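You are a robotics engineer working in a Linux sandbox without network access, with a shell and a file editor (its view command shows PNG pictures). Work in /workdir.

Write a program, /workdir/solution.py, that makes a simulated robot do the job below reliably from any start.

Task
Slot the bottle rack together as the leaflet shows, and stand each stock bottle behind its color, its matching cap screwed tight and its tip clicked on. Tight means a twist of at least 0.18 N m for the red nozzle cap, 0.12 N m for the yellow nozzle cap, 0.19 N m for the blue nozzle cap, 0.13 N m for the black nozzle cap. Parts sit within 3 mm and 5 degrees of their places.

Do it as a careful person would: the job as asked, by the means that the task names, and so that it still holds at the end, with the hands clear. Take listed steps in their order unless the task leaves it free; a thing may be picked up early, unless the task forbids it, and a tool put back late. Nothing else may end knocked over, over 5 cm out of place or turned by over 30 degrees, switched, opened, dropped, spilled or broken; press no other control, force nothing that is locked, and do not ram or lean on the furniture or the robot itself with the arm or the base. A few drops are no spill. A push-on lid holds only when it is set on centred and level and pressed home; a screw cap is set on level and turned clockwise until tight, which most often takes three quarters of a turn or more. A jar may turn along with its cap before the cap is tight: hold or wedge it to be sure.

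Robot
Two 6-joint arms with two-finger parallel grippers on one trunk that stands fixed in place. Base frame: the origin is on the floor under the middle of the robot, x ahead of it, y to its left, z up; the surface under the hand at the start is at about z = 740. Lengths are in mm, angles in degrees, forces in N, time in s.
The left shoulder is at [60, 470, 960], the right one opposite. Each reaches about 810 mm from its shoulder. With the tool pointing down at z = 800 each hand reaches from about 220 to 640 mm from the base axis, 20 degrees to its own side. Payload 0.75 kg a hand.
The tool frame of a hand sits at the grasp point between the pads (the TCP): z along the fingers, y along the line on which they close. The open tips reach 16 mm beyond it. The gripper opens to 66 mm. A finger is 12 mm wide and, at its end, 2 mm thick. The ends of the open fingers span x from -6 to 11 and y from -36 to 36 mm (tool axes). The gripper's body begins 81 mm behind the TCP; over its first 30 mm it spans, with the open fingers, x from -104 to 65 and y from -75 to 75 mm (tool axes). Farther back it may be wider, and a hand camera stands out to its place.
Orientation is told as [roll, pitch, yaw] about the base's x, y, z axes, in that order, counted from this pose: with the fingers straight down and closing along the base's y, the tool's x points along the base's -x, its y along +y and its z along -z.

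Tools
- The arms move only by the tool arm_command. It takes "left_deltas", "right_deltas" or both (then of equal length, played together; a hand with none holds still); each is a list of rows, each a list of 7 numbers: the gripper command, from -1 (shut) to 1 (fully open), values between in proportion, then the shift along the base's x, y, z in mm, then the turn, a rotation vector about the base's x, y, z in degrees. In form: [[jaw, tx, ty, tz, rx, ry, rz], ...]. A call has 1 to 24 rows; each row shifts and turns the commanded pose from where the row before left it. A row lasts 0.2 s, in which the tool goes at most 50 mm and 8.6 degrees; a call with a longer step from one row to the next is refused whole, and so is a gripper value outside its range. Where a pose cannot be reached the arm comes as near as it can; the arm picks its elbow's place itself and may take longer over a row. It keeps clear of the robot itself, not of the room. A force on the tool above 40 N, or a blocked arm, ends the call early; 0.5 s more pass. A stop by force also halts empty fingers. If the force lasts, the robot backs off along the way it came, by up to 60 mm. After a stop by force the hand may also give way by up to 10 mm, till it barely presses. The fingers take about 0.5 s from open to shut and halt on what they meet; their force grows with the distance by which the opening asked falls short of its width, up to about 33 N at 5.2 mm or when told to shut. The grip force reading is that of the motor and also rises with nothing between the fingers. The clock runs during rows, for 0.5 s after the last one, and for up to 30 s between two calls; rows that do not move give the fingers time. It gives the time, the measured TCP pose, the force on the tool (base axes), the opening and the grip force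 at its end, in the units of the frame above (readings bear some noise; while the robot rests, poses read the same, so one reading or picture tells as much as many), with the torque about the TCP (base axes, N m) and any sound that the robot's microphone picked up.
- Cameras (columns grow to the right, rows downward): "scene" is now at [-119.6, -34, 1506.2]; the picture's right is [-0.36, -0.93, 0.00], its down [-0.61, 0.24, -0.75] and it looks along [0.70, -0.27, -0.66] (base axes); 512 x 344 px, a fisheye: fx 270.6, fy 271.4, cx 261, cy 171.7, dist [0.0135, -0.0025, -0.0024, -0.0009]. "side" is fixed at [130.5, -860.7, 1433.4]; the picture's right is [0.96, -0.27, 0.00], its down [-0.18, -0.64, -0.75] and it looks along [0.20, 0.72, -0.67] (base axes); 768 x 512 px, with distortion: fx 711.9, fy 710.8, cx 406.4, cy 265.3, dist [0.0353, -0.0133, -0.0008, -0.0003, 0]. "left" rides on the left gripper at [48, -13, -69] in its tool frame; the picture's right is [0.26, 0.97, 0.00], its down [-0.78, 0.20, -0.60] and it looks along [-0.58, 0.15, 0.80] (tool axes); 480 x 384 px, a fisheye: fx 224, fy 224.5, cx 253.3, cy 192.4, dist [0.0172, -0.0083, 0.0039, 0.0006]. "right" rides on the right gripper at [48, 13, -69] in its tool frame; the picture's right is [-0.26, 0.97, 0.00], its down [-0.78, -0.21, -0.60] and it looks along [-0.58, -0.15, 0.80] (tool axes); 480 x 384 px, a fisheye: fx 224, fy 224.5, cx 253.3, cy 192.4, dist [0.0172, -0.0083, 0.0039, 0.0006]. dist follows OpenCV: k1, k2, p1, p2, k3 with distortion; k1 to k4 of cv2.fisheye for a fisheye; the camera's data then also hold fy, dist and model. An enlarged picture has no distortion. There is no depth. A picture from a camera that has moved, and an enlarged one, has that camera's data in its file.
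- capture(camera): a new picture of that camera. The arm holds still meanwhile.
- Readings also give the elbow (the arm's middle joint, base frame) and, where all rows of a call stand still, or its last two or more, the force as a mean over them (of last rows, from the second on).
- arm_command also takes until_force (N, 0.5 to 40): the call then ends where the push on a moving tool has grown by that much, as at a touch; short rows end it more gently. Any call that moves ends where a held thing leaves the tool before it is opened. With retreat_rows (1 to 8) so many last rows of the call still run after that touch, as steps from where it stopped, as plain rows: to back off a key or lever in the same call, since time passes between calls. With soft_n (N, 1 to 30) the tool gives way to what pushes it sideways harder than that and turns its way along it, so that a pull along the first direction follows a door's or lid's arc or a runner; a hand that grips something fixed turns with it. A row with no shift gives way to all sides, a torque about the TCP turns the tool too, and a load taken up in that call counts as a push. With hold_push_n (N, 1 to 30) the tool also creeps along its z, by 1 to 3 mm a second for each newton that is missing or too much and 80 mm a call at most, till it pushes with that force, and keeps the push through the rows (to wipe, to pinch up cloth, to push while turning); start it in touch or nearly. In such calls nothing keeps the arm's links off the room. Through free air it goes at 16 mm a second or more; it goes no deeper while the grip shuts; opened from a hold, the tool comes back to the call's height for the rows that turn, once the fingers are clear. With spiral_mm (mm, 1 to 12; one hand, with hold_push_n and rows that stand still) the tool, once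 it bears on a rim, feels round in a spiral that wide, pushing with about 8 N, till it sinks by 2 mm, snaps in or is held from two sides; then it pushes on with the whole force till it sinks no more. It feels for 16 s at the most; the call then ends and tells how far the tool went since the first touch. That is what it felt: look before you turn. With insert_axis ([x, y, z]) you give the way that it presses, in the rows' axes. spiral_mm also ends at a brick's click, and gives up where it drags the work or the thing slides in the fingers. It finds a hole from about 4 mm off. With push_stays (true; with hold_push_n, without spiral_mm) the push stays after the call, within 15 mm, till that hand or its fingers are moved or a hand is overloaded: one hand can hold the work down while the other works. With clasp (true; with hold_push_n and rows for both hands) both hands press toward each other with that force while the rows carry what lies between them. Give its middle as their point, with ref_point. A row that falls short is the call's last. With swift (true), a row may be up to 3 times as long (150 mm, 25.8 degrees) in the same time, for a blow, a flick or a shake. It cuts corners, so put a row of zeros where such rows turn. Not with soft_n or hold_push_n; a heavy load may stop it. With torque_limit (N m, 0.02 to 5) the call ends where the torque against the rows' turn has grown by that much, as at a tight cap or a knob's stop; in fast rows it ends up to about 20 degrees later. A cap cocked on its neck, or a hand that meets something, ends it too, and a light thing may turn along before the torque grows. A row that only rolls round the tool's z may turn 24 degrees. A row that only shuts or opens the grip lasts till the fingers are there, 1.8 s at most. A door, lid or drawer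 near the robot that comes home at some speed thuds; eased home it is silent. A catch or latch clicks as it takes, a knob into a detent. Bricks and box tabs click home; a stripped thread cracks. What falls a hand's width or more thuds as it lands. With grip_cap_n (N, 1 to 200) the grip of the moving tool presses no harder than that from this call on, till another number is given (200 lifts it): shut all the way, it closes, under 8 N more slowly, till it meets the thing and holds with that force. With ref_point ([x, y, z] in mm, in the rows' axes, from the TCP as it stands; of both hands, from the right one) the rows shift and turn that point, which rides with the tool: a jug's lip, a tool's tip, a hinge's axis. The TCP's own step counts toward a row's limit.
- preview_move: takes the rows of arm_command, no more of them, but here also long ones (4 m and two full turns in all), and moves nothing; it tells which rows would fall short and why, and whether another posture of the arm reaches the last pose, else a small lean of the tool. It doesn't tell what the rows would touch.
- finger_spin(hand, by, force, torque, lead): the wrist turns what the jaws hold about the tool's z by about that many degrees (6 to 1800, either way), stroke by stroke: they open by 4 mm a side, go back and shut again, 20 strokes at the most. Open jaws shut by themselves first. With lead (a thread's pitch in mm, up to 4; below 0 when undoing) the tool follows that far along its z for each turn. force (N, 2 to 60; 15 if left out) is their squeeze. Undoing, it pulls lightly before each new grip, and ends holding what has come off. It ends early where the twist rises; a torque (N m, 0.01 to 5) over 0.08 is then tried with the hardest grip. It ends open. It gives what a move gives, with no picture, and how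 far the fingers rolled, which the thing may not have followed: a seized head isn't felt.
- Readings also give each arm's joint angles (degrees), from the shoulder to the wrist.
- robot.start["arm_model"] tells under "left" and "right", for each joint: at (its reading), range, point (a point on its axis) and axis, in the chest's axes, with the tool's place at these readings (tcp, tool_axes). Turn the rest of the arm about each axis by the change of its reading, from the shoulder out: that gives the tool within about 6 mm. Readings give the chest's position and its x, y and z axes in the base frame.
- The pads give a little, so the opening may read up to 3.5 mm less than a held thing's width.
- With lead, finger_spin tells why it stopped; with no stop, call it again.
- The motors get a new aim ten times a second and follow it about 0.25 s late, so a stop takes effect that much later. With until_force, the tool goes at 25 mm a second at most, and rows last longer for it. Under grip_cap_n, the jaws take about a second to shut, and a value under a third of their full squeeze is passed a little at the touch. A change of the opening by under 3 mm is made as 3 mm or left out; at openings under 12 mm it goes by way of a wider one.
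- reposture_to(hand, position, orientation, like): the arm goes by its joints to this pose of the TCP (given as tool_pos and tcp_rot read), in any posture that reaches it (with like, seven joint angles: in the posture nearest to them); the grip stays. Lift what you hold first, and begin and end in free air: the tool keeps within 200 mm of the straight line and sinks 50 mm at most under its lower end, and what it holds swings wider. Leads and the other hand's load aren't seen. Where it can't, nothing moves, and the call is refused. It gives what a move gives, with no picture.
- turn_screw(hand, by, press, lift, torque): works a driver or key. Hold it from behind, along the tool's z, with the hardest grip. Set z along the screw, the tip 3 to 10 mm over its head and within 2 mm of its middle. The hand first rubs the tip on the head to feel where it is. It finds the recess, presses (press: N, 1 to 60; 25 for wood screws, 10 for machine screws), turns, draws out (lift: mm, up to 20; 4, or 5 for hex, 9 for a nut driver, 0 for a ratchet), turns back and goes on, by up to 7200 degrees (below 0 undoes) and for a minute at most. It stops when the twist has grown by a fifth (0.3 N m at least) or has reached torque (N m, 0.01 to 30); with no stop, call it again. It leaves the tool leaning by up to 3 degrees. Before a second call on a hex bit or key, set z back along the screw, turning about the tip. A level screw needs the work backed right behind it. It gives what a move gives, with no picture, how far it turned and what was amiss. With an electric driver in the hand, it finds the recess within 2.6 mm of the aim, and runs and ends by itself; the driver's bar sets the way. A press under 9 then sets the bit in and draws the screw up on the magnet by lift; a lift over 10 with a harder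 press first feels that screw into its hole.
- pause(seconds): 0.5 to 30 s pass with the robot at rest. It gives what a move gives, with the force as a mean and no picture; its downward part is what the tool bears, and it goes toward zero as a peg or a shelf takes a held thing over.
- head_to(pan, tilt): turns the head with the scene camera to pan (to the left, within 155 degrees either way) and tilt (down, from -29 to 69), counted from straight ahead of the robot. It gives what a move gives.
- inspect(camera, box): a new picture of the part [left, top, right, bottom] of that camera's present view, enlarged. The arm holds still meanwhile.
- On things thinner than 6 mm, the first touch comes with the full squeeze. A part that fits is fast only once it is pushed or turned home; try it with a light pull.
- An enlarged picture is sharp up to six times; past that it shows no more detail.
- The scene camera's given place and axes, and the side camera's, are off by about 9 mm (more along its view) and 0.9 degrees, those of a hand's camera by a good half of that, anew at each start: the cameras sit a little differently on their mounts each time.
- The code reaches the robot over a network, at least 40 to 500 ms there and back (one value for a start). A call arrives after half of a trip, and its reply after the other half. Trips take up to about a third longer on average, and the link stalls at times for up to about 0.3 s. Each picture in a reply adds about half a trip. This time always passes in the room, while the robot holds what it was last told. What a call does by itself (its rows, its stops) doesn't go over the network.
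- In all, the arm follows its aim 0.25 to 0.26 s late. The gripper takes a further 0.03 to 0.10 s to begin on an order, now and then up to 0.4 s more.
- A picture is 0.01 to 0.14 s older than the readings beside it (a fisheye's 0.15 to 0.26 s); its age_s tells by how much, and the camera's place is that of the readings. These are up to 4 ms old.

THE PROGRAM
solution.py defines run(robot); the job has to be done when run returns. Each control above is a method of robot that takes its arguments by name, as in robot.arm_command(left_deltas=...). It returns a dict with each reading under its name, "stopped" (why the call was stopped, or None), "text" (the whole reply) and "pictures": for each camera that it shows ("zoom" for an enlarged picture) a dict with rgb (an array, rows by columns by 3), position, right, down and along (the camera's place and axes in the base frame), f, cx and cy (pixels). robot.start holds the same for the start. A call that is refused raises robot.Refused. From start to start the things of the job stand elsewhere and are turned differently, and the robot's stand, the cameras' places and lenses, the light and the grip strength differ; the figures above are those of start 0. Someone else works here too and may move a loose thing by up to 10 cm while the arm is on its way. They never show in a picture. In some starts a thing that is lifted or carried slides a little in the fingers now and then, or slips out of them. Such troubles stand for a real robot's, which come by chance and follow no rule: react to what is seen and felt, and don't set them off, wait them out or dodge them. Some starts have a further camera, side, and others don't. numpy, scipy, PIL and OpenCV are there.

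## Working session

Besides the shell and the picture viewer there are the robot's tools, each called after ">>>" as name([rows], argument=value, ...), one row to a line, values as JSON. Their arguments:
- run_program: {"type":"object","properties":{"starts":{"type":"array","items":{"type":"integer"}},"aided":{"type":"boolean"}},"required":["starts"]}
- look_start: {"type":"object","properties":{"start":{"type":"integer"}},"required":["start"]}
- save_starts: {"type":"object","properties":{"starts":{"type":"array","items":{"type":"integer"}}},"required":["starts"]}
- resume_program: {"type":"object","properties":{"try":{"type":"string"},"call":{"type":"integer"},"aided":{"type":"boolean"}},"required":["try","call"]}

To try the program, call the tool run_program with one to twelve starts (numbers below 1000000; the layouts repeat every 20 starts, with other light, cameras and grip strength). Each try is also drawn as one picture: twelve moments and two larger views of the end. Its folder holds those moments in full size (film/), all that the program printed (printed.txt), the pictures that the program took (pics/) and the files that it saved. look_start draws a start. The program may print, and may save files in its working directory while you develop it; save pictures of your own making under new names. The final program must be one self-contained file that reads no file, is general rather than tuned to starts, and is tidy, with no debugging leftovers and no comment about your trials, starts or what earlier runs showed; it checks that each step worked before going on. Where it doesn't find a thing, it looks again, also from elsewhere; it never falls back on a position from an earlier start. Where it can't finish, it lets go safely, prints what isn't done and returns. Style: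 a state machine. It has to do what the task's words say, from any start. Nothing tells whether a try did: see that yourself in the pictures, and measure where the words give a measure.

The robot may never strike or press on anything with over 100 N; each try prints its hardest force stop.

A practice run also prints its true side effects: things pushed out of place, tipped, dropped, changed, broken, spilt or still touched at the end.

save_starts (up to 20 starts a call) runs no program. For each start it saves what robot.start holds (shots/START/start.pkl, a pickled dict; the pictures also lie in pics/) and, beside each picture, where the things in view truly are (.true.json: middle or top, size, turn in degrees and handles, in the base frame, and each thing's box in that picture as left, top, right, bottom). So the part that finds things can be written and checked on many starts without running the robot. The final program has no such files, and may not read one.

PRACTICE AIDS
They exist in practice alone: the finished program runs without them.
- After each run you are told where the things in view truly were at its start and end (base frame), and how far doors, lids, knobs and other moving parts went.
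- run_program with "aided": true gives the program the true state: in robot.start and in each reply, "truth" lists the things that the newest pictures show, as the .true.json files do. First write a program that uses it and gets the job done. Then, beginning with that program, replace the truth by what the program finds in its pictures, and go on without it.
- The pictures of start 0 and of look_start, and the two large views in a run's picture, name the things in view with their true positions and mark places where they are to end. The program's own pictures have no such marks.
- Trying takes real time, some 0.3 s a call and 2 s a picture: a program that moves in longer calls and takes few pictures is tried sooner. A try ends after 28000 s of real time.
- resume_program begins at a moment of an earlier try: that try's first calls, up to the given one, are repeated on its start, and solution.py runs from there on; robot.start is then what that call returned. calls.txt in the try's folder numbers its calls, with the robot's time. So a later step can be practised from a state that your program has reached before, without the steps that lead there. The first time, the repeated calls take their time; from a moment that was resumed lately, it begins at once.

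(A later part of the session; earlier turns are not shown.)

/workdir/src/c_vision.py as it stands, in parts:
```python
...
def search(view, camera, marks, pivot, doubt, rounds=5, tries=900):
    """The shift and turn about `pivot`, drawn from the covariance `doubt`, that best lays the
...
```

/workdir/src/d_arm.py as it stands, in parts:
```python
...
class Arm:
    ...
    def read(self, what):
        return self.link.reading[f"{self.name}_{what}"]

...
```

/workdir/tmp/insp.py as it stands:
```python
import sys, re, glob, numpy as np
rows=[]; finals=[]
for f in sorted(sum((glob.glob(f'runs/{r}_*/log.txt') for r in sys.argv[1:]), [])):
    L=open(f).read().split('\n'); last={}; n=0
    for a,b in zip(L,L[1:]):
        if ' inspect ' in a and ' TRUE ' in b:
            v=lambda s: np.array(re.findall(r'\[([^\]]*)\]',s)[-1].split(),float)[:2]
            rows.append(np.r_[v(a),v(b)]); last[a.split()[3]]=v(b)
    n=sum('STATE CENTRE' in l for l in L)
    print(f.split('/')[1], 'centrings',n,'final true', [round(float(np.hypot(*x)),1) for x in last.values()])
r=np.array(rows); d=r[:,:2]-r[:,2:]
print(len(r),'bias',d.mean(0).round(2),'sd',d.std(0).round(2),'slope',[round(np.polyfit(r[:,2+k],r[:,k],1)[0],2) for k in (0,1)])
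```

>>> run_program(starts=[241,244,246,247,250,252,253,254,240,256,258,263], aided=true)

```text
start 241: the program ran to its end; ended at 1541 s after 1058 calls; force stops 0; side effects: none; picture: runs/047_start241/film.png
truly, at the start (base frame, mm): bottle rack base middle [468.0, 47.0, 771.0], turned 89.0 degrees; labeled front rail middle [453.0, 477.0, 773.0], turned -11.0 degrees; slotted divider middle [367.0, 422.0, 774.0], turned -101.0 degrees; slotted divider middle [357.0, 368.0, 774.0], turned -101.0 degrees; slotted divider middle [346.0, 313.0, 774.0], turned -101.0 degrees; slotted divider middle [509.0, 369.0, 774.0], turned -101.0 degrees; slotted divider middle [499.0, 315.0, 774.0], turned -101.0 degrees; red stock bottle middle [565.0, -193.0, 801.0], turned -86.0 degrees; yellow stock bottle middle [481.0, -199.0, 801.0], turned -86.0 degrees; blue stock bottle middle [572.0, -293.0, 801.0], turned -86.0 degrees; black stock bottle middle [477.0, -307.0, 801.0], turned -119.0 degrees; red nozzle cap middle [394.0, -219.0, 765.0], turned -69.0 degrees; red nozzle tip middle [316.0, -351.0, 757.0], turned -86.0 degrees; yellow nozzle cap middle [396.0, -345.0, 765.0], turned -86.0 degrees; yellow nozzle tip middle [312.0, -291.0, 757.0], turned -86.0 degrees; blue nozzle cap middle [383.0, -166.0, 765.0], turned -86.0 degrees
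truly, at the end (base frame, mm): bottle rack base middle [365.0, 122.0, 771.0], turned 171.0 degrees; labeled front rail middle [369.0, 151.0, 777.0], turned 171.0 degrees; slotted divider middle [308.0, 131.0, 775.0], turned 172.0 degrees; slotted divider middle [365.0, 123.0, 775.0], turned 171.0 degrees; slotted divider middle [421.0, 114.0, 775.0], turned 172.0 degrees; slotted divider middle [252.0, 140.0, 775.0], turned 171.0 degrees; slotted divider middle [478.0, 106.0, 775.0], turned 171.0 degrees; red stock bottle middle [450.0, 110.0, 805.0], turned -155.0 degrees; yellow stock bottle middle [394.0, 119.0, 805.0], turned -109.0 degrees; blue stock bottle middle [337.0, 126.0, 805.0], turned -153.0 degrees; black stock bottle middle [281.0, 134.0, 805.0], turned -72.0 degrees; red nozzle cap middle [450.0, 110.0, 864.0], turned -64.0 degrees; red nozzle tip middle [450.0, 110.0, 875.0], turned 159.0 degrees; yellow nozzle cap middle [394.0, 119.0, 864.0], turned -44.0 degrees; yellow nozzle tip middle [394.0, 119.0, 875.0], turned 161.0 degrees; blue nozzle cap middle [337.0, 126.0, 864.0], turned -75.0 degrees
The rack is together and filled.

start 244: the program ran to its end; ended at 2027 s after 1223 calls; force stops 0; side effects: none; picture: runs/047_start244/film.png
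truly, at the start (base frame, mm): bottle rack base middle [518.0, 90.0, 771.0], turned 152.0 degrees; labeled front rail middle [578.0, 542.0, 773.0], turned 4.0 degrees; slotted divider middle [507.0, 467.0, 774.0], turned -86.0 degrees; slotted divider middle [510.0, 412.0, 774.0], turned -86.0 degrees; slotted divider middle [514.0, 357.0, 774.0], turned -86.0 degrees; slotted divider middle [658.0, 452.0, 774.0], turned -86.0 degrees; slotted divider middle [662.0, 397.0, 774.0], turned -86.0 degrees; red stock bottle middle [668.0, -185.0, 801.0], turned -90.0 degrees; yellow stock bottle middle [583.0, -185.0, 801.0], turned -90.0 degrees; blue stock bottle middle [668.0, -285.0, 801.0], turned -90.0 degrees; black stock bottle middle [584.0, -269.0, 801.0], turned -130.0 degrees; red nozzle cap middle [488.0, -205.0, 765.0], turned -90.0 degrees; red nozzle tip middle [408.0, -325.0, 757.0], turned -90.0 degrees; yellow nozzle cap middle [495.0, -313.0, 765.0], turned 100.0 degrees; yellow nozzle tip middle [408.0, -265.0, 757.0], turned -90.0 degrees; blue nozzle cap middle [488.0, -145.0, 765.0], turned -90.0 degrees
truly, at the end (base frame, mm): bottle rack base middle [453.0, 97.0, 771.0], turned -135.0 degrees; labeled front rail middle [433.0, 118.0, 777.0], turned -135.0 degrees; slotted divider middle [412.0, 57.0, 775.0], turned -135.0 degrees; slotted divider middle [493.0, 138.0, 775.0], turned -135.0 degrees; slotted divider middle [533.0, 178.0, 775.0], turned -135.0 degrees; slotted divider middle [372.0, 17.0, 775.0], turned -135.0 degrees; slotted divider middle [453.0, 97.0, 775.0], turned -135.0 degrees; red stock bottle middle [514.0, 158.0, 805.0], turned 86.0 degrees; yellow stock bottle middle [473.0, 118.0, 805.0], turned 117.0 degrees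; blue stock bottle middle [432.0, 79.0, 805.0], turned 62.0 degrees; black stock bottle middle [393.0, 36.0, 805.0], turned 145.0 degrees; red nozzle cap middle [514.0, 158.0, 864.0], turned -102.0 degrees; red nozzle tip middle [514.0, 158.0, 875.0], turned -29.0 degrees; yellow nozzle cap middle [473.0, 118.0, 864.0], turned 37.0 degrees; yellow nozzle tip middle [473.0, 118.0, 875.0], turned 99.0 degrees; blue nozzle cap middle [432.0, 79.0, 864.0], turned -141.0 degrees
The rack is together and filled.

start 246: the program ran to its end; ended at 1457 s after 989 calls; force stops 0; side effects: none; picture: runs/047_start246/film.png
truly, at the start (base frame, mm): bottle rack base middle [372.0, 121.0, 771.0], turned 81.0 degrees; labeled front rail middle [451.0, 528.0, 773.0], turned -1.0 degrees; slotted divider middle [374.0, 459.0, 774.0], turned -91.0 degrees; slotted divider middle [373.0, 404.0, 774.0], turned -91.0 degrees; slotted divider middle [372.0, 349.0, 774.0], turned -91.0 degrees; slotted divider middle [524.0, 432.0, 774.0], turned -91.0 degrees; slotted divider middle [523.0, 377.0, 774.0], turned -91.0 degrees; red stock bottle middle [574.0, -116.0, 801.0], turned -90.0 degrees; yellow stock bottle middle [472.0, -115.0, 801.0], turned -120.0 degrees; blue stock bottle middle [574.0, -216.0, 801.0], turned -90.0 degrees; black stock bottle middle [478.0, -196.0, 801.0], turned 8.0 degrees; red nozzle cap middle [394.0, -135.0, 765.0], turned -90.0 degrees; red nozzle tip middle [314.0, -254.0, 757.0], turned -90.0 degrees; yellow nozzle cap middle [394.0, -255.0, 765.0], turned -90.0 degrees; yellow nozzle tip middle [314.0, -194.0, 757.0], turned -90.0 degrees; blue nozzle cap middle [395.0, -75.0, 765.0], turned -90.0 degrees
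truly, at the end (base frame, mm): bottle rack base middle [372.0, 121.0, 771.0], turned 174.0 degrees; labeled front rail middle [375.0, 150.0, 777.0], turned 174.0 degrees; slotted divider middle [315.0, 128.0, 775.0], turned 174.0 degrees; slotted divider middle [372.0, 121.0, 775.0], turned 174.0 degrees; slotted divider middle [485.0, 109.0, 775.0], turned 174.0 degrees; slotted divider middle [258.0, 134.0, 775.0], turned 174.0 degrees; slotted divider middle [428.0, 115.0, 775.0], turned 174.0 degrees; red stock bottle middle [456.0, 112.0, 805.0], turned -166.0 degrees; yellow stock bottle middle [399.0, 117.0, 805.0], turned -156.0 degrees; blue stock bottle middle [344.0, 123.0, 805.0], turned 121.0 degrees; black stock bottle middle [286.0, 129.0, 805.0], turned -152.0 degrees; red nozzle cap middle [456.0, 112.0, 864.0], turned -171.0 degrees; red nozzle tip middle [456.0, 112.0, 875.0], turned 131.0 degrees; yellow nozzle cap middle [399.0, 117.0, 864.0], turned -67.0 degrees; yellow nozzle tip middle [399.0, 117.0, 875.0], turned 129.0 degrees; blue nozzle cap middle [344.0, 123.0, 864.0], turned 31.0 degrees
The rack is together and filled.

start 247: the program ran to its end; ended at 1626 s after 985 calls; force stops 0; side effects: none; picture: runs/047_start247/film.png
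truly, at the start (base frame, mm): bottle rack base middle [393.0, 174.0, 771.0], turned 62.0 degrees; labeled front rail middle [442.0, 595.0, 773.0], turned 0.0 degrees; slotted divider middle [368.0, 525.0, 774.0], turned -90.0 degrees; slotted divider middle [368.0, 470.0, 774.0], turned -90.0 degrees; slotted divider middle [368.0, 415.0, 774.0], turned -90.0 degrees; slotted divider middle [518.0, 500.0, 774.0], turned -90.0 degrees; slotted divider middle [518.0, 445.0, 774.0], turned -90.0 degrees; red stock bottle middle [551.0, -151.0, 801.0], turned -90.0 degrees; yellow stock bottle middle [466.0, -150.0, 801.0], turned -90.0 degrees; blue stock bottle middle [557.0, -237.0, 801.0], turned 46.0 degrees; black stock bottle middle [466.0, -250.0, 801.0], turned -90.0 degrees; red nozzle cap middle [356.0, -156.0, 765.0], turned 89.0 degrees; red nozzle tip middle [291.0, -289.0, 757.0], turned -90.0 degrees; yellow nozzle cap middle [371.0, -290.0, 765.0], turned -90.0 degrees; yellow nozzle tip middle [291.0, -229.0, 757.0], turned -90.0 degrees; blue nozzle cap middle [372.0, -110.0, 765.0], turned -90.0 degrees
truly, at the end (base frame, mm): bottle rack base middle [369.0, 120.0, 771.0], turned 173.0 degrees; labeled front rail middle [373.0, 149.0, 777.0], turned 173.0 degrees; slotted divider middle [313.0, 128.0, 775.0], turned 173.0 degrees; slotted divider middle [369.0, 120.0, 775.0], turned 173.0 degrees; slotted divider middle [482.0, 106.0, 775.0], turned 173.0 degrees; slotted divider middle [256.0, 135.0, 775.0], turned 173.0 degrees; slotted divider middle [425.0, 113.0, 775.0], turned 173.0 degrees; red stock bottle middle [454.0, 109.0, 805.0], turned -136.0 degrees; yellow stock bottle middle [397.0, 117.0, 805.0], turned -118.0 degrees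; blue stock bottle middle [340.0, 124.0, 805.0], turned -153.0 degrees; black stock bottle middle [283.0, 132.0, 805.0], turned -29.0 degrees; red nozzle cap middle [454.0, 109.0, 864.0], turned 18.0 degrees; red nozzle tip middle [454.0, 109.0, 875.0], turned 127.0 degrees; yellow nozzle cap middle [397.0, 117.0, 864.0], turned -60.0 degrees; yellow nozzle tip middle [397.0, 117.0, 875.0], turned 142.0 degrees; blue nozzle cap middle [340.0, 124.0, 864.0], turned -60.0 degrees
The rack is together and filled.

start 250: the program ran to its end; ended at 1631 s after 1042 calls; force stops 0; side effects: none; picture: runs/047_start250/film.png
truly, at the start (base frame, mm): bottle rack base middle [439.0, 71.0, 771.0], turned 65.0 degrees; labeled front rail middle [430.0, 537.0, 773.0], turned 4.0 degrees; slotted divider middle [360.0, 462.0, 774.0], turned -86.0 degrees; slotted divider middle [364.0, 407.0, 774.0], turned -86.0 degrees; slotted divider middle [368.0, 352.0, 774.0], turned -86.0 degrees; slotted divider middle [512.0, 447.0, 774.0], turned -86.0 degrees; slotted divider middle [515.0, 392.0, 774.0], turned -86.0 degrees; red stock bottle middle [562.0, -184.0, 801.0], turned -84.0 degrees; yellow stock bottle middle [461.0, -202.0, 801.0], turned -58.0 degrees; blue stock bottle middle [572.0, -284.0, 801.0], turned -84.0 degrees; black stock bottle middle [487.0, -292.0, 801.0], turned -84.0 degrees; red nozzle cap middle [385.0, -222.0, 765.0], turned -84.0 degrees; red nozzle tip middle [317.0, -366.0, 754.0], turned -93.0 degrees; yellow nozzle cap middle [396.0, -341.0, 765.0], turned -84.0 degrees; yellow nozzle tip middle [319.0, -272.0, 754.0], turned 119.0 degrees; blue nozzle cap middle [362.0, -154.0, 765.0], turned -28.0 degrees
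truly, at the end (base frame, mm): bottle rack base middle [368.0, 115.0, 771.0], turned 172.0 degrees; labeled front rail middle [372.0, 144.0, 777.0], turned 172.0 degrees; slotted divider middle [311.0, 123.0, 775.0], turned 172.0 degrees; slotted divider middle [368.0, 115.0, 775.0], turned 172.0 degrees; slotted divider middle [481.0, 100.0, 775.0], turned 172.0 degrees; slotted divider middle [255.0, 131.0, 775.0], turned 172.0 degrees; slotted divider middle [424.0, 108.0, 775.0], turned 172.0 degrees; red stock bottle middle [453.0, 104.0, 805.0], turned -138.0 degrees; yellow stock bottle middle [395.0, 111.0, 805.0], turned -55.0 degrees; blue stock bottle middle [338.0, 121.0, 805.0], turned -109.0 degrees; black stock bottle middle [282.0, 128.0, 805.0], turned -11.0 degrees; red nozzle cap middle [453.0, 104.0, 864.0], turned -73.0 degrees; red nozzle tip middle [453.0, 104.0, 875.0], turned -114.0 degrees; yellow nozzle cap middle [395.0, 111.0, 864.0], turned -49.0 degrees; yellow nozzle tip middle [395.0, 111.0, 875.0], turned -142.0 degrees; blue nozzle cap middle [338.0, 121.0, 864.0], turned -81.0 degrees
The rack is together and filled.

start 252: the program ran to its end; ended at 1396 s after 969 calls; force stops 0; side effects: none; picture: runs/047_start252/film.png
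truly, at the start (base frame, mm): bottle rack base middle [456.0, 68.0, 771.0], turned -118.0 degrees; labeled front rail middle [437.0, 495.0, 773.0], turned 0.0 degrees; slotted divider middle [362.0, 425.0, 774.0], turned -90.0 degrees; slotted divider middle [362.0, 370.0, 774.0], turned -90.0 degrees; slotted divider middle [362.0, 315.0, 774.0], turned -90.0 degrees; slotted divider middle [512.0, 401.0, 774.0], turned -90.0 degrees; slotted divider middle [512.0, 346.0, 774.0], turned -90.0 degrees; red stock bottle middle [546.0, -178.0, 801.0], turned -90.0 degrees; yellow stock bottle middle [461.0, -178.0, 801.0], turned -90.0 degrees; blue stock bottle middle [547.0, -278.0, 801.0], turned -90.0 degrees; black stock bottle middle [443.0, -282.0, 801.0], turned 95.0 degrees; red nozzle cap middle [366.0, -198.0, 765.0], turned -90.0 degrees; red nozzle tip middle [287.0, -319.0, 757.0], turned -90.0 degrees; yellow nozzle cap middle [367.0, -318.0, 765.0], turned -90.0 degrees; yellow nozzle tip middle [286.0, -259.0, 757.0], turned -90.0 degrees; blue nozzle cap middle [375.0, -125.0, 765.0], turned -121.0 degrees
truly, at the end (base frame, mm): bottle rack base middle [372.0, 120.0, 771.0], turned 172.0 degrees; labeled front rail middle [376.0, 148.0, 777.0], turned 172.0 degrees; slotted divider middle [316.0, 128.0, 775.0], turned 172.0 degrees; slotted divider middle [372.0, 120.0, 775.0], turned 172.0 degrees; slotted divider middle [429.0, 112.0, 775.0], turned 172.0 degrees; slotted divider middle [260.0, 136.0, 775.0], turned 172.0 degrees; slotted divider middle [485.0, 104.0, 775.0], turned 172.0 degrees; red stock bottle middle [458.0, 107.0, 805.0], turned 137.0 degrees; yellow stock bottle middle [399.0, 116.0, 805.0], turned -104.0 degrees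; blue stock bottle middle [343.0, 125.0, 805.0], turned 53.0 degrees; black stock bottle middle [287.0, 132.0, 805.0], turned 156.0 degrees; red nozzle cap middle [458.0, 107.0, 864.0], turned -75.0 degrees; red nozzle tip middle [458.0, 107.0, 875.0], turned 67.0 degrees; yellow nozzle cap middle [399.0, 116.0, 864.0], turned -51.0 degrees; yellow nozzle tip middle [399.0, 116.0, 875.0], turned 84.0 degrees; blue nozzle cap middle [343.0, 125.0, 864.0], turned -109.0 degrees
The rack is together and filled.

start 253: the program ran to its end; ended at 1420 s after 969 calls; force stops 0; side effects: none; picture: runs/047_start253/film.png
truly, at the start (base frame, mm): bottle rack base middle [344.0, -10.0, 771.0], turned 37.0 degrees; labeled front rail middle [375.0, 411.0, 773.0], turned -2.0 degrees; slotted divider middle [298.0, 344.0, 774.0], turned -92.0 degrees; slotted divider middle [296.0, 289.0, 774.0], turned -92.0 degrees; slotted divider middle [294.0, 234.0, 774.0], turned -92.0 degrees; slotted divider middle [447.0, 314.0, 774.0], turned -92.0 degrees; slotted divider middle [445.0, 259.0, 774.0], turned -92.0 degrees; red stock bottle middle [510.0, -235.0, 801.0], turned -88.0 degrees; yellow stock bottle middle [425.0, -239.0, 801.0], turned -88.0 degrees; blue stock bottle middle [514.0, -335.0, 801.0], turned -88.0 degrees; black stock bottle middle [429.0, -339.0, 801.0], turned -88.0 degrees; red nozzle cap middle [331.0, -262.0, 765.0], turned -88.0 degrees; red nozzle tip middle [255.0, -385.0, 757.0], turned -88.0 degrees; yellow nozzle cap middle [335.0, -382.0, 765.0], turned -88.0 degrees; yellow nozzle tip middle [253.0, -325.0, 757.0], turned -88.0 degrees; blue nozzle cap middle [329.0, -202.0, 765.0], turned -88.0 degrees
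truly, at the end (base frame, mm): bottle rack base middle [370.0, 109.0, 771.0], turned 173.0 degrees; labeled front rail middle [374.0, 138.0, 777.0], turned 173.0 degrees; slotted divider middle [314.0, 117.0, 775.0], turned 173.0 degrees; slotted divider middle [371.0, 110.0, 775.0], turned 173.0 degrees; slotted divider middle [427.0, 102.0, 775.0], turned 173.0 degrees; slotted divider middle [257.0, 124.0, 775.0], turned 173.0 degrees; slotted divider middle [484.0, 95.0, 775.0], turned 173.0 degrees; red stock bottle middle [454.0, 99.0, 805.0], turned 72.0 degrees; yellow stock bottle middle [399.0, 105.0, 805.0], turned -24.0 degrees; blue stock bottle middle [342.0, 114.0, 805.0], turned 21.0 degrees; black stock bottle middle [285.0, 119.0, 805.0], turned 21.0 degrees; red nozzle cap middle [454.0, 99.0, 864.0], turned -77.0 degrees; red nozzle tip middle [454.0, 99.0, 875.0], turned 143.0 degrees; yellow nozzle cap middle [399.0, 105.0, 864.0], turned -40.0 degrees; yellow nozzle tip middle [399.0, 105.0, 875.0], turned 167.0 degrees; blue nozzle cap middle [342.0, 114.0, 864.0], turned -77.0 degrees
The rack is together and filled.

start 254: the program ran to its end; ended at 1481 s after 1025 calls; force stops 0; side effects: none; picture: runs/047_start254/film.png
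truly, at the start (base frame, mm): bottle rack base middle [371.0, 277.0, 771.0], turned 3.0 degrees; labeled front rail middle [412.0, 617.0, 773.0], turned -7.0 degrees; slotted divider middle [329.0, 557.0, 774.0], turned -97.0 degrees; slotted divider middle [322.0, 503.0, 774.0], turned -97.0 degrees; slotted divider middle [315.0, 448.0, 774.0], turned -97.0 degrees; slotted divider middle [474.0, 513.0, 774.0], turned -97.0 degrees; slotted divider middle [467.0, 459.0, 774.0], turned -97.0 degrees; red stock bottle middle [507.0, -96.0, 801.0], turned -85.0 degrees; yellow stock bottle middle [422.0, -103.0, 801.0], turned -85.0 degrees; blue stock bottle middle [508.0, -190.0, 801.0], turned 143.0 degrees; black stock bottle middle [431.0, -203.0, 801.0], turned -85.0 degrees; red nozzle cap middle [329.0, -132.0, 765.0], turned -85.0 degrees; red nozzle tip middle [260.0, -258.0, 757.0], turned -85.0 degrees; yellow nozzle cap middle [340.0, -251.0, 765.0], turned -85.0 degrees; yellow nozzle tip middle [255.0, -198.0, 757.0], turned -85.0 degrees; blue nozzle cap middle [324.0, -72.0, 765.0], turned -85.0 degrees
truly, at the end (base frame, mm): bottle rack base middle [377.0, 111.0, 771.0], turned 173.0 degrees; labeled front rail middle [381.0, 140.0, 777.0], turned 173.0 degrees; slotted divider middle [264.0, 126.0, 775.0], turned 173.0 degrees; slotted divider middle [378.0, 111.0, 775.0], turned 173.0 degrees; slotted divider middle [434.0, 104.0, 775.0], turned 173.0 degrees; slotted divider middle [321.0, 118.0, 775.0], turned 173.0 degrees; slotted divider middle [491.0, 96.0, 775.0], turned 173.0 degrees; red stock bottle middle [462.0, 100.0, 805.0], turned -136.0 degrees; yellow stock bottle middle [405.0, 108.0, 805.0], turned -113.0 degrees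; blue stock bottle middle [348.0, 115.0, 805.0], turned -87.0 degrees; black stock bottle middle [293.0, 121.0, 805.0], turned -25.0 degrees; red nozzle cap middle [462.0, 100.0, 864.0], turned 78.0 degrees; red nozzle tip middle [462.0, 100.0, 875.0], turned 158.0 degrees; yellow nozzle cap middle [405.0, 108.0, 864.0], turned -65.0 degrees; yellow nozzle tip middle [405.0, 108.0, 875.0], turned 148.0 degrees; blue nozzle cap middle [348.0, 115.0, 864.0], turned 63.0 degrees
The rack is together and filled.

start 240: the program ran to its end; ended at 1655 s after 1074 calls; force stops 0; side effects: none; picture: runs/047_start240/film.png
truly, at the start (base frame, mm): bottle rack base middle [397.0, -34.0, 771.0], turned -54.0 degrees; labeled front rail middle [409.0, 375.0, 773.0], turned 1.0 degrees; slotted divider middle [336.0, 303.0, 774.0], turned -89.0 degrees; slotted divider middle [337.0, 248.0, 774.0], turned -89.0 degrees; slotted divider middle [338.0, 193.0, 774.0], turned -89.0 degrees; slotted divider middle [486.0, 282.0, 774.0], turned -89.0 degrees; slotted divider middle [488.0, 227.0, 774.0], turned -89.0 degrees; red stock bottle middle [500.0, -289.0, 801.0], turned -85.0 degrees; yellow stock bottle middle [415.0, -297.0, 801.0], turned -85.0 degrees; blue stock bottle middle [509.0, -388.0, 801.0], turned -85.0 degrees; black stock bottle middle [422.0, -387.0, 801.0], turned 175.0 degrees; red nozzle cap middle [322.0, -325.0, 765.0], turned -85.0 degrees; red nozzle tip middle [254.0, -452.0, 757.0], turned -85.0 degrees; yellow nozzle cap middle [333.0, -445.0, 765.0], turned -85.0 degrees; yellow nozzle tip middle [248.0, -392.0, 757.0], turned -85.0 degrees; blue nozzle cap middle [317.0, -265.0, 765.0], turned -85.0 degrees
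truly, at the end (base frame, mm): bottle rack base middle [355.0, 88.0, 771.0], turned 180.0 degrees; labeled front rail middle [355.0, 117.0, 777.0], turned 180.0 degrees; slotted divider middle [298.0, 88.0, 775.0], turned 180.0 degrees; slotted divider middle [355.0, 88.0, 775.0], turned 180.0 degrees; slotted divider middle [412.0, 88.0, 775.0], turned 180.0 degrees; slotted divider middle [241.0, 88.0, 775.0], turned 180.0 degrees; slotted divider middle [469.0, 87.0, 775.0], turned 180.0 degrees; red stock bottle middle [440.0, 89.0, 805.0], turned -53.0 degrees; yellow stock bottle middle [384.0, 89.0, 805.0], turned -16.0 degrees; blue stock bottle middle [327.0, 88.0, 805.0], turned -103.0 degrees; black stock bottle middle [270.0, 89.0, 805.0], turned 128.0 degrees; red nozzle cap middle [440.0, 89.0, 864.0], turned -89.0 degrees; red nozzle tip middle [440.0, 89.0, 875.0], turned 122.0 degrees; yellow nozzle cap middle [384.0, 89.0, 864.0], turned -29.0 degrees; yellow nozzle tip middle [384.0, 89.0, 875.0], turned 81.0 degrees; blue nozzle cap middle [327.0, 88.0, 864.0], turned -57.0 degrees
Trouble: the right hand is held up by something
The rack is together and filled.

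start 256: the program ran to its end; ended at 1544 s after 1111 calls; force stops 0; side effects: none; picture: runs/047_start256/film.png
truly, at the start (base frame, mm): bottle rack base middle [425.0, 158.0, 771.0], turned -141.0 degrees; labeled front rail middle [421.0, 511.0, 773.0], turned 0.0 degrees; slotted divider middle [345.0, 441.0, 774.0], turned -90.0 degrees; slotted divider middle [345.0, 386.0, 774.0], turned -90.0 degrees; slotted divider middle [345.0, 331.0, 774.0], turned -90.0 degrees; slotted divider middle [495.0, 415.0, 774.0], turned -90.0 degrees; slotted divider middle [495.0, 360.0, 774.0], turned -90.0 degrees; red stock bottle middle [564.0, -109.0, 801.0], turned -85.0 degrees; yellow stock bottle middle [479.0, -116.0, 801.0], turned -85.0 degrees; blue stock bottle middle [587.0, -193.0, 801.0], turned -146.0 degrees; black stock bottle middle [487.0, -215.0, 801.0], turned -85.0 degrees; red nozzle cap middle [386.0, -143.0, 765.0], turned -85.0 degrees; red nozzle tip middle [331.0, -244.0, 754.0], turned 40.0 degrees; yellow nozzle cap middle [400.0, -253.0, 765.0], turned -169.0 degrees; yellow nozzle tip middle [311.0, -209.0, 757.0], turned -85.0 degrees; blue nozzle cap middle [373.0, -71.0, 765.0], turned -61.0 degrees
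truly, at the end (base frame, mm): bottle rack base middle [372.0, 114.0, 771.0], turned 173.0 degrees; labeled front rail middle [376.0, 143.0, 777.0], turned 173.0 degrees; slotted divider middle [316.0, 121.0, 775.0], turned 172.0 degrees; slotted divider middle [372.0, 114.0, 775.0], turned 173.0 degrees; slotted divider middle [429.0, 107.0, 775.0], turned 173.0 degrees; slotted divider middle [259.0, 129.0, 775.0], turned 173.0 degrees; slotted divider middle [485.0, 99.0, 775.0], turned 173.0 degrees; red stock bottle middle [457.0, 104.0, 805.0], turned -165.0 degrees; yellow stock bottle middle [401.0, 110.0, 805.0], turned -174.0 degrees; blue stock bottle middle [343.0, 118.0, 805.0], turned 114.0 degrees; black stock bottle middle [287.0, 126.0, 805.0], turned -160.0 degrees; red nozzle cap middle [457.0, 104.0, 864.0], turned -76.0 degrees; red nozzle tip middle [457.0, 104.0, 875.0], turned -114.0 degrees; yellow nozzle cap middle [401.0, 110.0, 864.0], turned 135.0 degrees; yellow nozzle tip middle [401.0, 110.0, 875.0], turned 131.0 degrees; blue nozzle cap middle [343.0, 118.0, 864.0], turned 92.0 degrees
The rack is together and filled.

start 258: the program ran to its end; ended at 1848 s after 1086 calls; force stops 0; side effects: none; picture: runs/047_start258/film.png
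truly, at the start (base frame, mm): bottle rack base middle [470.0, 64.0, 771.0], turned 82.0 degrees; labeled front rail middle [451.0, 461.0, 773.0], turned 2.0 degrees; slotted divider middle [378.0, 389.0, 774.0], turned -88.0 degrees; slotted divider middle [380.0, 334.0, 774.0], turned -88.0 degrees; slotted divider middle [382.0, 279.0, 774.0], turned -88.0 degrees; slotted divider middle [529.0, 369.0, 774.0], turned -88.0 degrees; slotted divider middle [531.0, 314.0, 774.0], turned -88.0 degrees; red stock bottle middle [559.0, -209.0, 801.0], turned -84.0 degrees; yellow stock bottle middle [474.0, -218.0, 801.0], turned -84.0 degrees; blue stock bottle middle [569.0, -309.0, 801.0], turned -84.0 degrees; black stock bottle middle [484.0, -317.0, 801.0], turned -84.0 degrees; red nozzle cap middle [382.0, -247.0, 765.0], turned -84.0 degrees; red nozzle tip middle [323.0, -384.0, 754.0], turned -135.0 degrees; yellow nozzle cap middle [393.0, -367.0, 765.0], turned -84.0 degrees; yellow nozzle tip middle [308.0, -315.0, 757.0], turned -84.0 degrees; blue nozzle cap middle [386.0, -192.0, 765.0], turned -54.0 degrees
truly, at the end (base frame, mm): bottle rack base middle [375.0, 118.0, 771.0], turned 173.0 degrees; labeled front rail middle [379.0, 147.0, 777.0], turned 173.0 degrees; slotted divider middle [319.0, 126.0, 775.0], turned 173.0 degrees; slotted divider middle [375.0, 118.0, 775.0], turned 172.0 degrees; slotted divider middle [489.0, 104.0, 775.0], turned 173.0 degrees; slotted divider middle [262.0, 133.0, 775.0], turned 173.0 degrees; slotted divider middle [432.0, 111.0, 775.0], turned 173.0 degrees; red stock bottle middle [460.0, 107.0, 805.0], turned -47.0 degrees; yellow stock bottle middle [404.0, 115.0, 805.0], turned 5.0 degrees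; blue stock bottle middle [346.0, 122.0, 805.0], turned -102.0 degrees; black stock bottle middle [290.0, 130.0, 805.0], turned -9.0 degrees; red nozzle cap middle [460.0, 107.0, 864.0], turned -77.0 degrees; red nozzle tip middle [460.0, 107.0, 875.0], turned -83.0 degrees; yellow nozzle cap middle [404.0, 115.0, 864.0], turned 39.0 degrees; yellow nozzle tip middle [404.0, 115.0, 875.0], turned 69.0 degrees; blue nozzle cap middle [346.0, 122.0, 864.0], turned -86.0 degrees
The rack is together and filled.

start 263: the program ran to its end; ended at 1586 s after 1052 calls; force stops 0; side effects: none; picture: runs/047_start263/film.png
truly, at the start (base frame, mm): bottle rack base middle [333.0, 15.0, 771.0], turned -142.0 degrees; labeled front rail middle [381.0, 473.0, 773.0], turned -5.0 degrees; slotted divider middle [300.0, 410.0, 774.0], turned -95.0 degrees; slotted divider middle [295.0, 355.0, 774.0], turned -95.0 degrees; slotted divider middle [290.0, 300.0, 774.0], turned -95.0 degrees; slotted divider middle [447.0, 371.0, 774.0], turned -95.0 degrees; slotted divider middle [442.0, 316.0, 774.0], turned -95.0 degrees; red stock bottle middle [515.0, -280.0, 801.0], turned -95.0 degrees; yellow stock bottle middle [431.0, -272.0, 801.0], turned -95.0 degrees; blue stock bottle middle [506.0, -380.0, 801.0], turned -95.0 degrees; black stock bottle middle [421.0, -372.0, 801.0], turned -95.0 degrees; red nozzle cap middle [334.0, -283.0, 765.0], turned -95.0 degrees; red nozzle tip middle [242.0, -408.0, 754.0], turned -166.0 degrees; yellow nozzle cap middle [323.0, -403.0, 765.0], turned -95.0 degrees; yellow nozzle tip middle [249.0, -335.0, 757.0], turned -95.0 degrees; blue nozzle cap middle [340.0, -223.0, 765.0], turned -95.0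 degrees
truly, at the end (base frame, mm): bottle rack base middle [338.0, 10.0, 771.0], turned -152.0 degrees; labeled front rail middle [325.0, 35.0, 777.0], turned -152.0 degrees; slotted divider middle [238.0, -44.0, 775.0], turned -151.0 degrees; slotted divider middle [338.0, 10.0, 775.0], turned -152.0 degrees; slotted divider middle [389.0, 37.0, 775.0], turned -152.0 degrees; slotted divider middle [288.0, -17.0, 775.0], turned -152.0 degrees; slotted divider middle [438.0, 64.0, 775.0], turned -152.0 degrees; red stock bottle middle [414.0, 51.0, 805.0], turned 40.0 degrees; yellow stock bottle middle [363.0, 24.0, 805.0], turned 176.0 degrees; blue stock bottle middle [314.0, -4.0, 805.0], turned 178.0 degrees; black stock bottle middle [264.0, -31.0, 805.0], turned -175.0 degrees; red nozzle cap middle [414.0, 51.0, 864.0], turned -81.0 degrees; red nozzle tip middle [414.0, 51.0, 875.0], turned -155.0 degrees; yellow nozzle cap middle [363.0, 24.0, 864.0], turned -51.0 degrees; yellow nozzle tip middle [363.0, 24.0, 875.0], turned 141.0 degrees; blue nozzle cap middle [314.0, -4.0, 864.0], turned 59.0 degrees
Trouble: the fingers did not close on the red tip
The rack is together and filled.
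```

```bash
cd /workdir; python3 tmp/insp.py 047; grep -c clings runs/047*/log.txt | tr '\n' ' '; echo; grep -c "came along" runs/047*/log.txt | tr '\n' ' '; echo; ls runs/047_start241/film | tr '\n' ' '; echo; grep -B12 -A12 "STATE RECOVER" runs/047_start240/log.txt runs/047_start263/log.txt -h | grep -v "BIAS\|TEXT" | cut -c1-170
```

```text
047_start240 centrings 2 final true [1.1, 1.1, 0.5, 1.1]
047_start241 centrings 4 final true [0.7, 1.0, 0.4, 1.5]
047_start244 centrings 5 final true [0.8, 0.9, 2.3, 0.7]
047_start246 centrings 1 final true [1.0, 1.7, 1.0, 1.3]
047_start247 centrings 1 final true [0.6, 0.5, 0.6, 1.9]
047_start250 centrings 3 final true [0.9, 1.2, 2.7, 1.7]
047_start252 centrings 0 final true [1.7, 1.2, 1.3, 0.3]
047_start253 centrings 1 final true [0.9, 0.9, 1.6, 0.4]
047_start254 centrings 0 final true [0.6, 0.5, 0.9, 0.9]
047_start256 centrings 4 final true [0.4, 0.9, 0.9, 1.6]
047_start258 centrings 4 final true [0.6, 0.8, 0.9, 1.6]
047_start263 centrings 2 final true [1.0, 0.6, 1.3, 1.7]
75 bias [-0.03  0.27] sd [0.44 0.55] slope [np.float64(0.86), np.float64(0.85)]
runs/047_start240/log.txt:0 runs/047_start241/log.txt:0 runs/047_start244/log.txt:1 runs/047_start246/log.txt:1 runs/047_start247/log.txt:0 runs/047_start250/log.txt:0 runs/047_start252/log.txt:0 runs/047_start253/log.txt:0 runs/047_start254/log.txt:0 runs/047_start256/log.txt:0 runs/047_start258/log.txt:0 runs/047_start263/log.txt:0 
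runs/047_start240/log.txt:0 runs/047_start241/log.txt:0 runs/047_start244/log.txt:0 runs/047_start246/log.txt:0 runs/047_start247/log.txt:0 runs/047_start250/log.txt:0 runs/047_start252/log.txt:0 runs/047_start253/log.txt:0 runs/047_start254/log.txt:0 runs/047_start256/log.txt:0 runs/047_start258/log.txt:0 runs/047_start263/log.txt:0 
00_0s.png 01_62s.png 02_103s.png 03_164s.png 04_255s.png 05_362s.png 06_562s.png 07_732s.png 08_908s.png 09_1120s.png 10_1310s.png 11_1541s.png 
[957 1477] STATE CHECK click the blue tip on 
[958 1477]   look base 0.71/231 [-0.1  0.  -0.2 -0.   0.1 -0. ] | blue bottle 0.62/35 [ 0.1  0.2  0.1 -0.5  0.2 -0. ] | blue cap 0.85/59 [ 0.6  1.3 -0.1 -0.9  0.2 -0. ] |
[958 1477] check blue tip [-0.2  0.2 -0.5] 4.3
[958 1477] STATE CHOOSE  
[958 1477] STATE EXAMINE click the black tip on 
[960 1481] spot black tip [(0.77, [216.0, -257.0, 754.0], 0)]
[961 1481]   look black tip 1.00/21 [ 0.1  0.1  0.   0.  -0.   0.1] [13]
[961 1481]   peg False
[961 1481] STATE TAKE click the black tip on 
[961 1481] plan black tip 0 right 13.8 12.5 [ 39.  37. 110.  18.  73.  15.] [ 84.  52.  54. -51.  77. 100.] 50
[963 1485]   look black tip 0.93/27 [-1.  -0.8 -0.1 -0.   0.   0.3] [14]
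[965 1487]   look black tip 0.92/37 [-0.1 -0.1 -0.  -0.   0.   0.1] [19]
[969 1491] STATE RECOVER click the black tip on the right hand is held up by something
[972 1496] STATE CHOOSE  
[972 1496] STATE TAKE click the black tip on 
[972 1496] plan black tip 8 right 30.4 18.7 [ 46.  19. 131.  11.  42. 114.] [52. 50. 68.  1. 62.  9.] 90
[974 1503]   look black tip 0.90/31 [ 0.9  0.5 -0.1  0.  -0.   0.3] [16]
[976 1505]   look black tip 0.89/36 [-0.5 -0.1 -0.  -0.   0.   0.1] [18]
[981 1513]   gently 19.1 3.4
[982 1514]   shut black tip 18.4 30.0
[984 1518] STATE PUT_ASIDE click the black tip on 
[985 1518]   look  | HELD 0.78/27 [ 0.5  0.1  0.4 -0.   0.2  0. ] [10, 11]
[993 1530]   look black tip 1.00/25 [ 0.1 -0.7 -0.  -0.   0.   0. ] [15]
[993 1530] STATE CHOOSE  
[993 1530] STATE TAKE click the black tip on 
--
[837 1256]   gently 12.6 3.2
[838 1257]   shut red tip 11.7 25.6
[840 1261] STATE PUT_ASIDE click the red tip on 
[841 1261]   look  | HELD 0.94/31 [ 0.3  1.1  1.8 -1.1 -6.5 -0.3] SLID [14, 17]
[849 1272]   look red tip 0.93/27 [-3.2  2.3  0.2  0.   0.  -0.2] [14]
[849 1272] STATE CHOOSE  
[849 1272] STATE TAKE click the red tip on 
[849 1272] plan red tip 0 right 22.0 12.5 [46. 53. 64. -1. 64. -0.] [  38.   57.   72.  105.   73. -134.] 90
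[851 1274]   look red tip 1.00/33 [-0.3 -0.2  0.4  0.1 -0.1 -0.1] [20]
[853 1276]   look red tip 0.98/43 [-0.3 -0.4  0.8  0.2 -0.2 -0.4] [25]
[856 1286]   gently 24.2 1.8
[856 1286]   shut red tip 24.2 1.8
[856 1286] STATE RECOVER click the red tip on the fingers did not close on the red tip
[859 1290] STATE CHOOSE  
[859 1290] STATE TAKE click the red tip on 
[859 1290] plan red tip 8 right 12.0 18.7 [46. 51. 68. -1. 62. 90.] [46. 53. 65. -1. 63. -1.] 90
[861 1300]   look red tip 1.00/27 [ 0.1  0.5  0.4  0.  -0.  -0.2] [16]
[863 1302]   look red tip 1.00/34 [-0.1  0.   0.8 -0.  -0.   0.1] [20]
[866 1309]   gently 18.9 3.3
[867 1311]   shut red tip 18.2 25.3
[869 1314] STATE PUT_ASIDE click the red tip on 
[870 1314]   look  | HELD 0.91/32 [ 1.4 -0.1  0.1 -0.1  0.1  0.1] [16, 15]
[878 1326]   look red tip 1.00/26 [-0.6  0.   0.2  0.   0.  -0.3] [16]
[878 1326] STATE CHOOSE  
[878 1326] STATE TAKE click the red tip on 
```

```bash
cd /workdir && cat > tmp/torq.py <<'EOF'
import glob,re,sys
for log in sorted(glob.glob(f'/workdir/runs/{sys.argv[1]}_*/log.txt')):
    out=[];L=open(log).read().split('\n'); col=None; fr=None; turns=[]
    def flush():
        if turns:
            t=[x[0] for x in turns]; h=[x[2] for x in turns]
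            out.append(f"{col[:3]} n{len(t)} peak {max(t):.2f} base {sorted(t)[len(t)//4]:.2f} need+{turns[-1][1]:.2f}")
    for l in L:
        m=re.search(r'STATE SCREW screw the (\w+)',l)
        if m: flush(); col=m[1]; turns=[]
        m=re.search(r'  turn (\S+) (\S+) (\S+) (\S+) (\S+) (\S+)',l)
        if m: turns.append((float(m[3]),float(m[4]),float(m[5])))
    flush(); print(log.split('/')[-2][-3:],' | '.join(out))
EOF
python3 tmp/torq.py 047
```

```text
240 red n6 peak 0.44 base 0.28 need+0.41 | yel n8 peak 0.54 base 0.25 need+0.33 | blu n10 peak 0.49 base 0.39 need+0.48 | bla n6 peak 0.38 base 0.31 need+0.35
241 red n9 peak 0.70 base 0.34 need+0.46 | yel n7 peak 0.42 base 0.30 need+0.37 | blu n8 peak 0.68 base 0.37 need+0.47 | bla n8 peak 0.68 base 0.30 need+0.38
244 red n9 peak 0.53 base 0.35 need+0.48 | yel n7 peak 0.50 base 0.25 need+0.37 | blu n8 peak 0.48 base 0.31 need+0.45 | bla n7 peak 0.49 base 0.30 need+0.34
246 red n7 peak 0.49 base 0.34 need+0.48 | yel n6 peak 0.44 base 0.29 need+0.40 | blu n9 peak 0.61 base 0.37 need+0.54 | bla n6 peak 0.62 base 0.33 need+0.43
247 red n10 peak 0.61 base 0.36 need+0.49 | yel n6 peak 0.80 base 0.31 need+0.40 | blu n9 peak 0.65 base 0.42 need+0.52 | bla n8 peak 0.68 base 0.32 need+0.41
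250 red n9 peak 0.49 base 0.27 need+0.46 | yel n6 peak 0.71 base 0.29 need+0.35 | blu n10 peak 0.61 base 0.28 need+0.50 | bla n7 peak 0.62 base 0.29 need+0.42
252 red n8 peak 0.50 base 0.36 need+0.47 | yel n7 peak 0.57 base 0.28 need+0.40 | blu n8 peak 0.49 base 0.38 need+0.48 | bla n7 peak 0.42 base 0.28 need+0.40
253 red n9 peak 0.52 base 0.34 need+0.48 | yel n8 peak 0.58 base 0.26 need+0.37 | blu n8 peak 0.63 base 0.38 need+0.50 | bla n4 peak 0.39 base 0.34 need+0.36
254 red n10 peak 0.57 base 0.28 need+0.46 | yel n6 peak 0.34 base 0.30 need+0.33 | blu n8 peak 0.46 base 0.34 need+0.44 | bla n6 peak 0.35 base 0.26 need+0.34
256 red n9 peak 0.47 base 0.34 need+0.44 | yel n5 peak 0.34 base 0.26 need+0.33 | blu n7 peak 0.47 base 0.29 need+0.43 | bla n8 peak 0.57 base 0.25 need+0.35
258 red n14 peak 0.69 base 0.34 need+0.48 | yel n3 peak 0.35 base 0.32 need+0.34 | blu n6 peak 0.48 base 0.31 need+0.44 | bla n4 peak 0.35 base 0.29 need+0.32
263 red n10 peak 0.57 base 0.29 need+0.43 | yel n6 peak 0.50 base 0.26 need+0.33 | blu n9 peak 0.54 base 0.35 need+0.50 | bla n8 peak 0.43 base 0.30 need+0.36
```

```bash
cd /workdir && ls && wc -l src/*.py solution.py && ls runs | tail -20 && cat build.py
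```

```text
build.py
exp
pics
runs
shots
solution.py
src
start0
tmp
   157 src/a_geom.py
   246 src/b_shapes.py
   460 src/c_vision.py
   295 src/d_arm.py
   280 src/e_world.py
   154 src/f_scene.py
   289 src/g_plan.py
   544 src/h_skills.py
   307 src/i_job.py
  2832 solution.py
  5564 total
041_start237
041_start238
041_start239
042_start236
043_start220
044_start239
045_start220
046_start220
047_start240
047_start241
047_start244
047_start246
047_start247
047_start250
047_start252
047_start253
047_start254
047_start256
047_start258
047_start263
#!/usr/bin/env python3
"""build.py final | dev [stop-expression] [state.pkl] [experiment.py]"""
import sys,glob,base64,zlib,re
src=''.join(open(f).read() for f in sorted(glob.glob('/workdir/src/[a-y]_*.py')))
if sys.argv[1]=='final':
    out=''.join(l for l in src.splitlines(True) if not l.rstrip().endswith('# dev'))
else:
    out=src+open('/workdir/exp/dev.py').read()
    if len(sys.argv)>2 and sys.argv[2]: out+="DEV['stop']=lambda job,state: %s\n"%sys.argv[2]
    if len(sys.argv)>3 and sys.argv[3]: out+="DEV['resume']=%r\n"%base64.b64encode(zlib.compress(open(sys.argv[3],'rb').read())).decode()
    if len(sys.argv)>4: out+=open(sys.argv[4]).read()
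compile(out,'solution.py','exec'); open('/workdir/solution.py','w').write(out); print(len(out.splitlines()),'lines')
```

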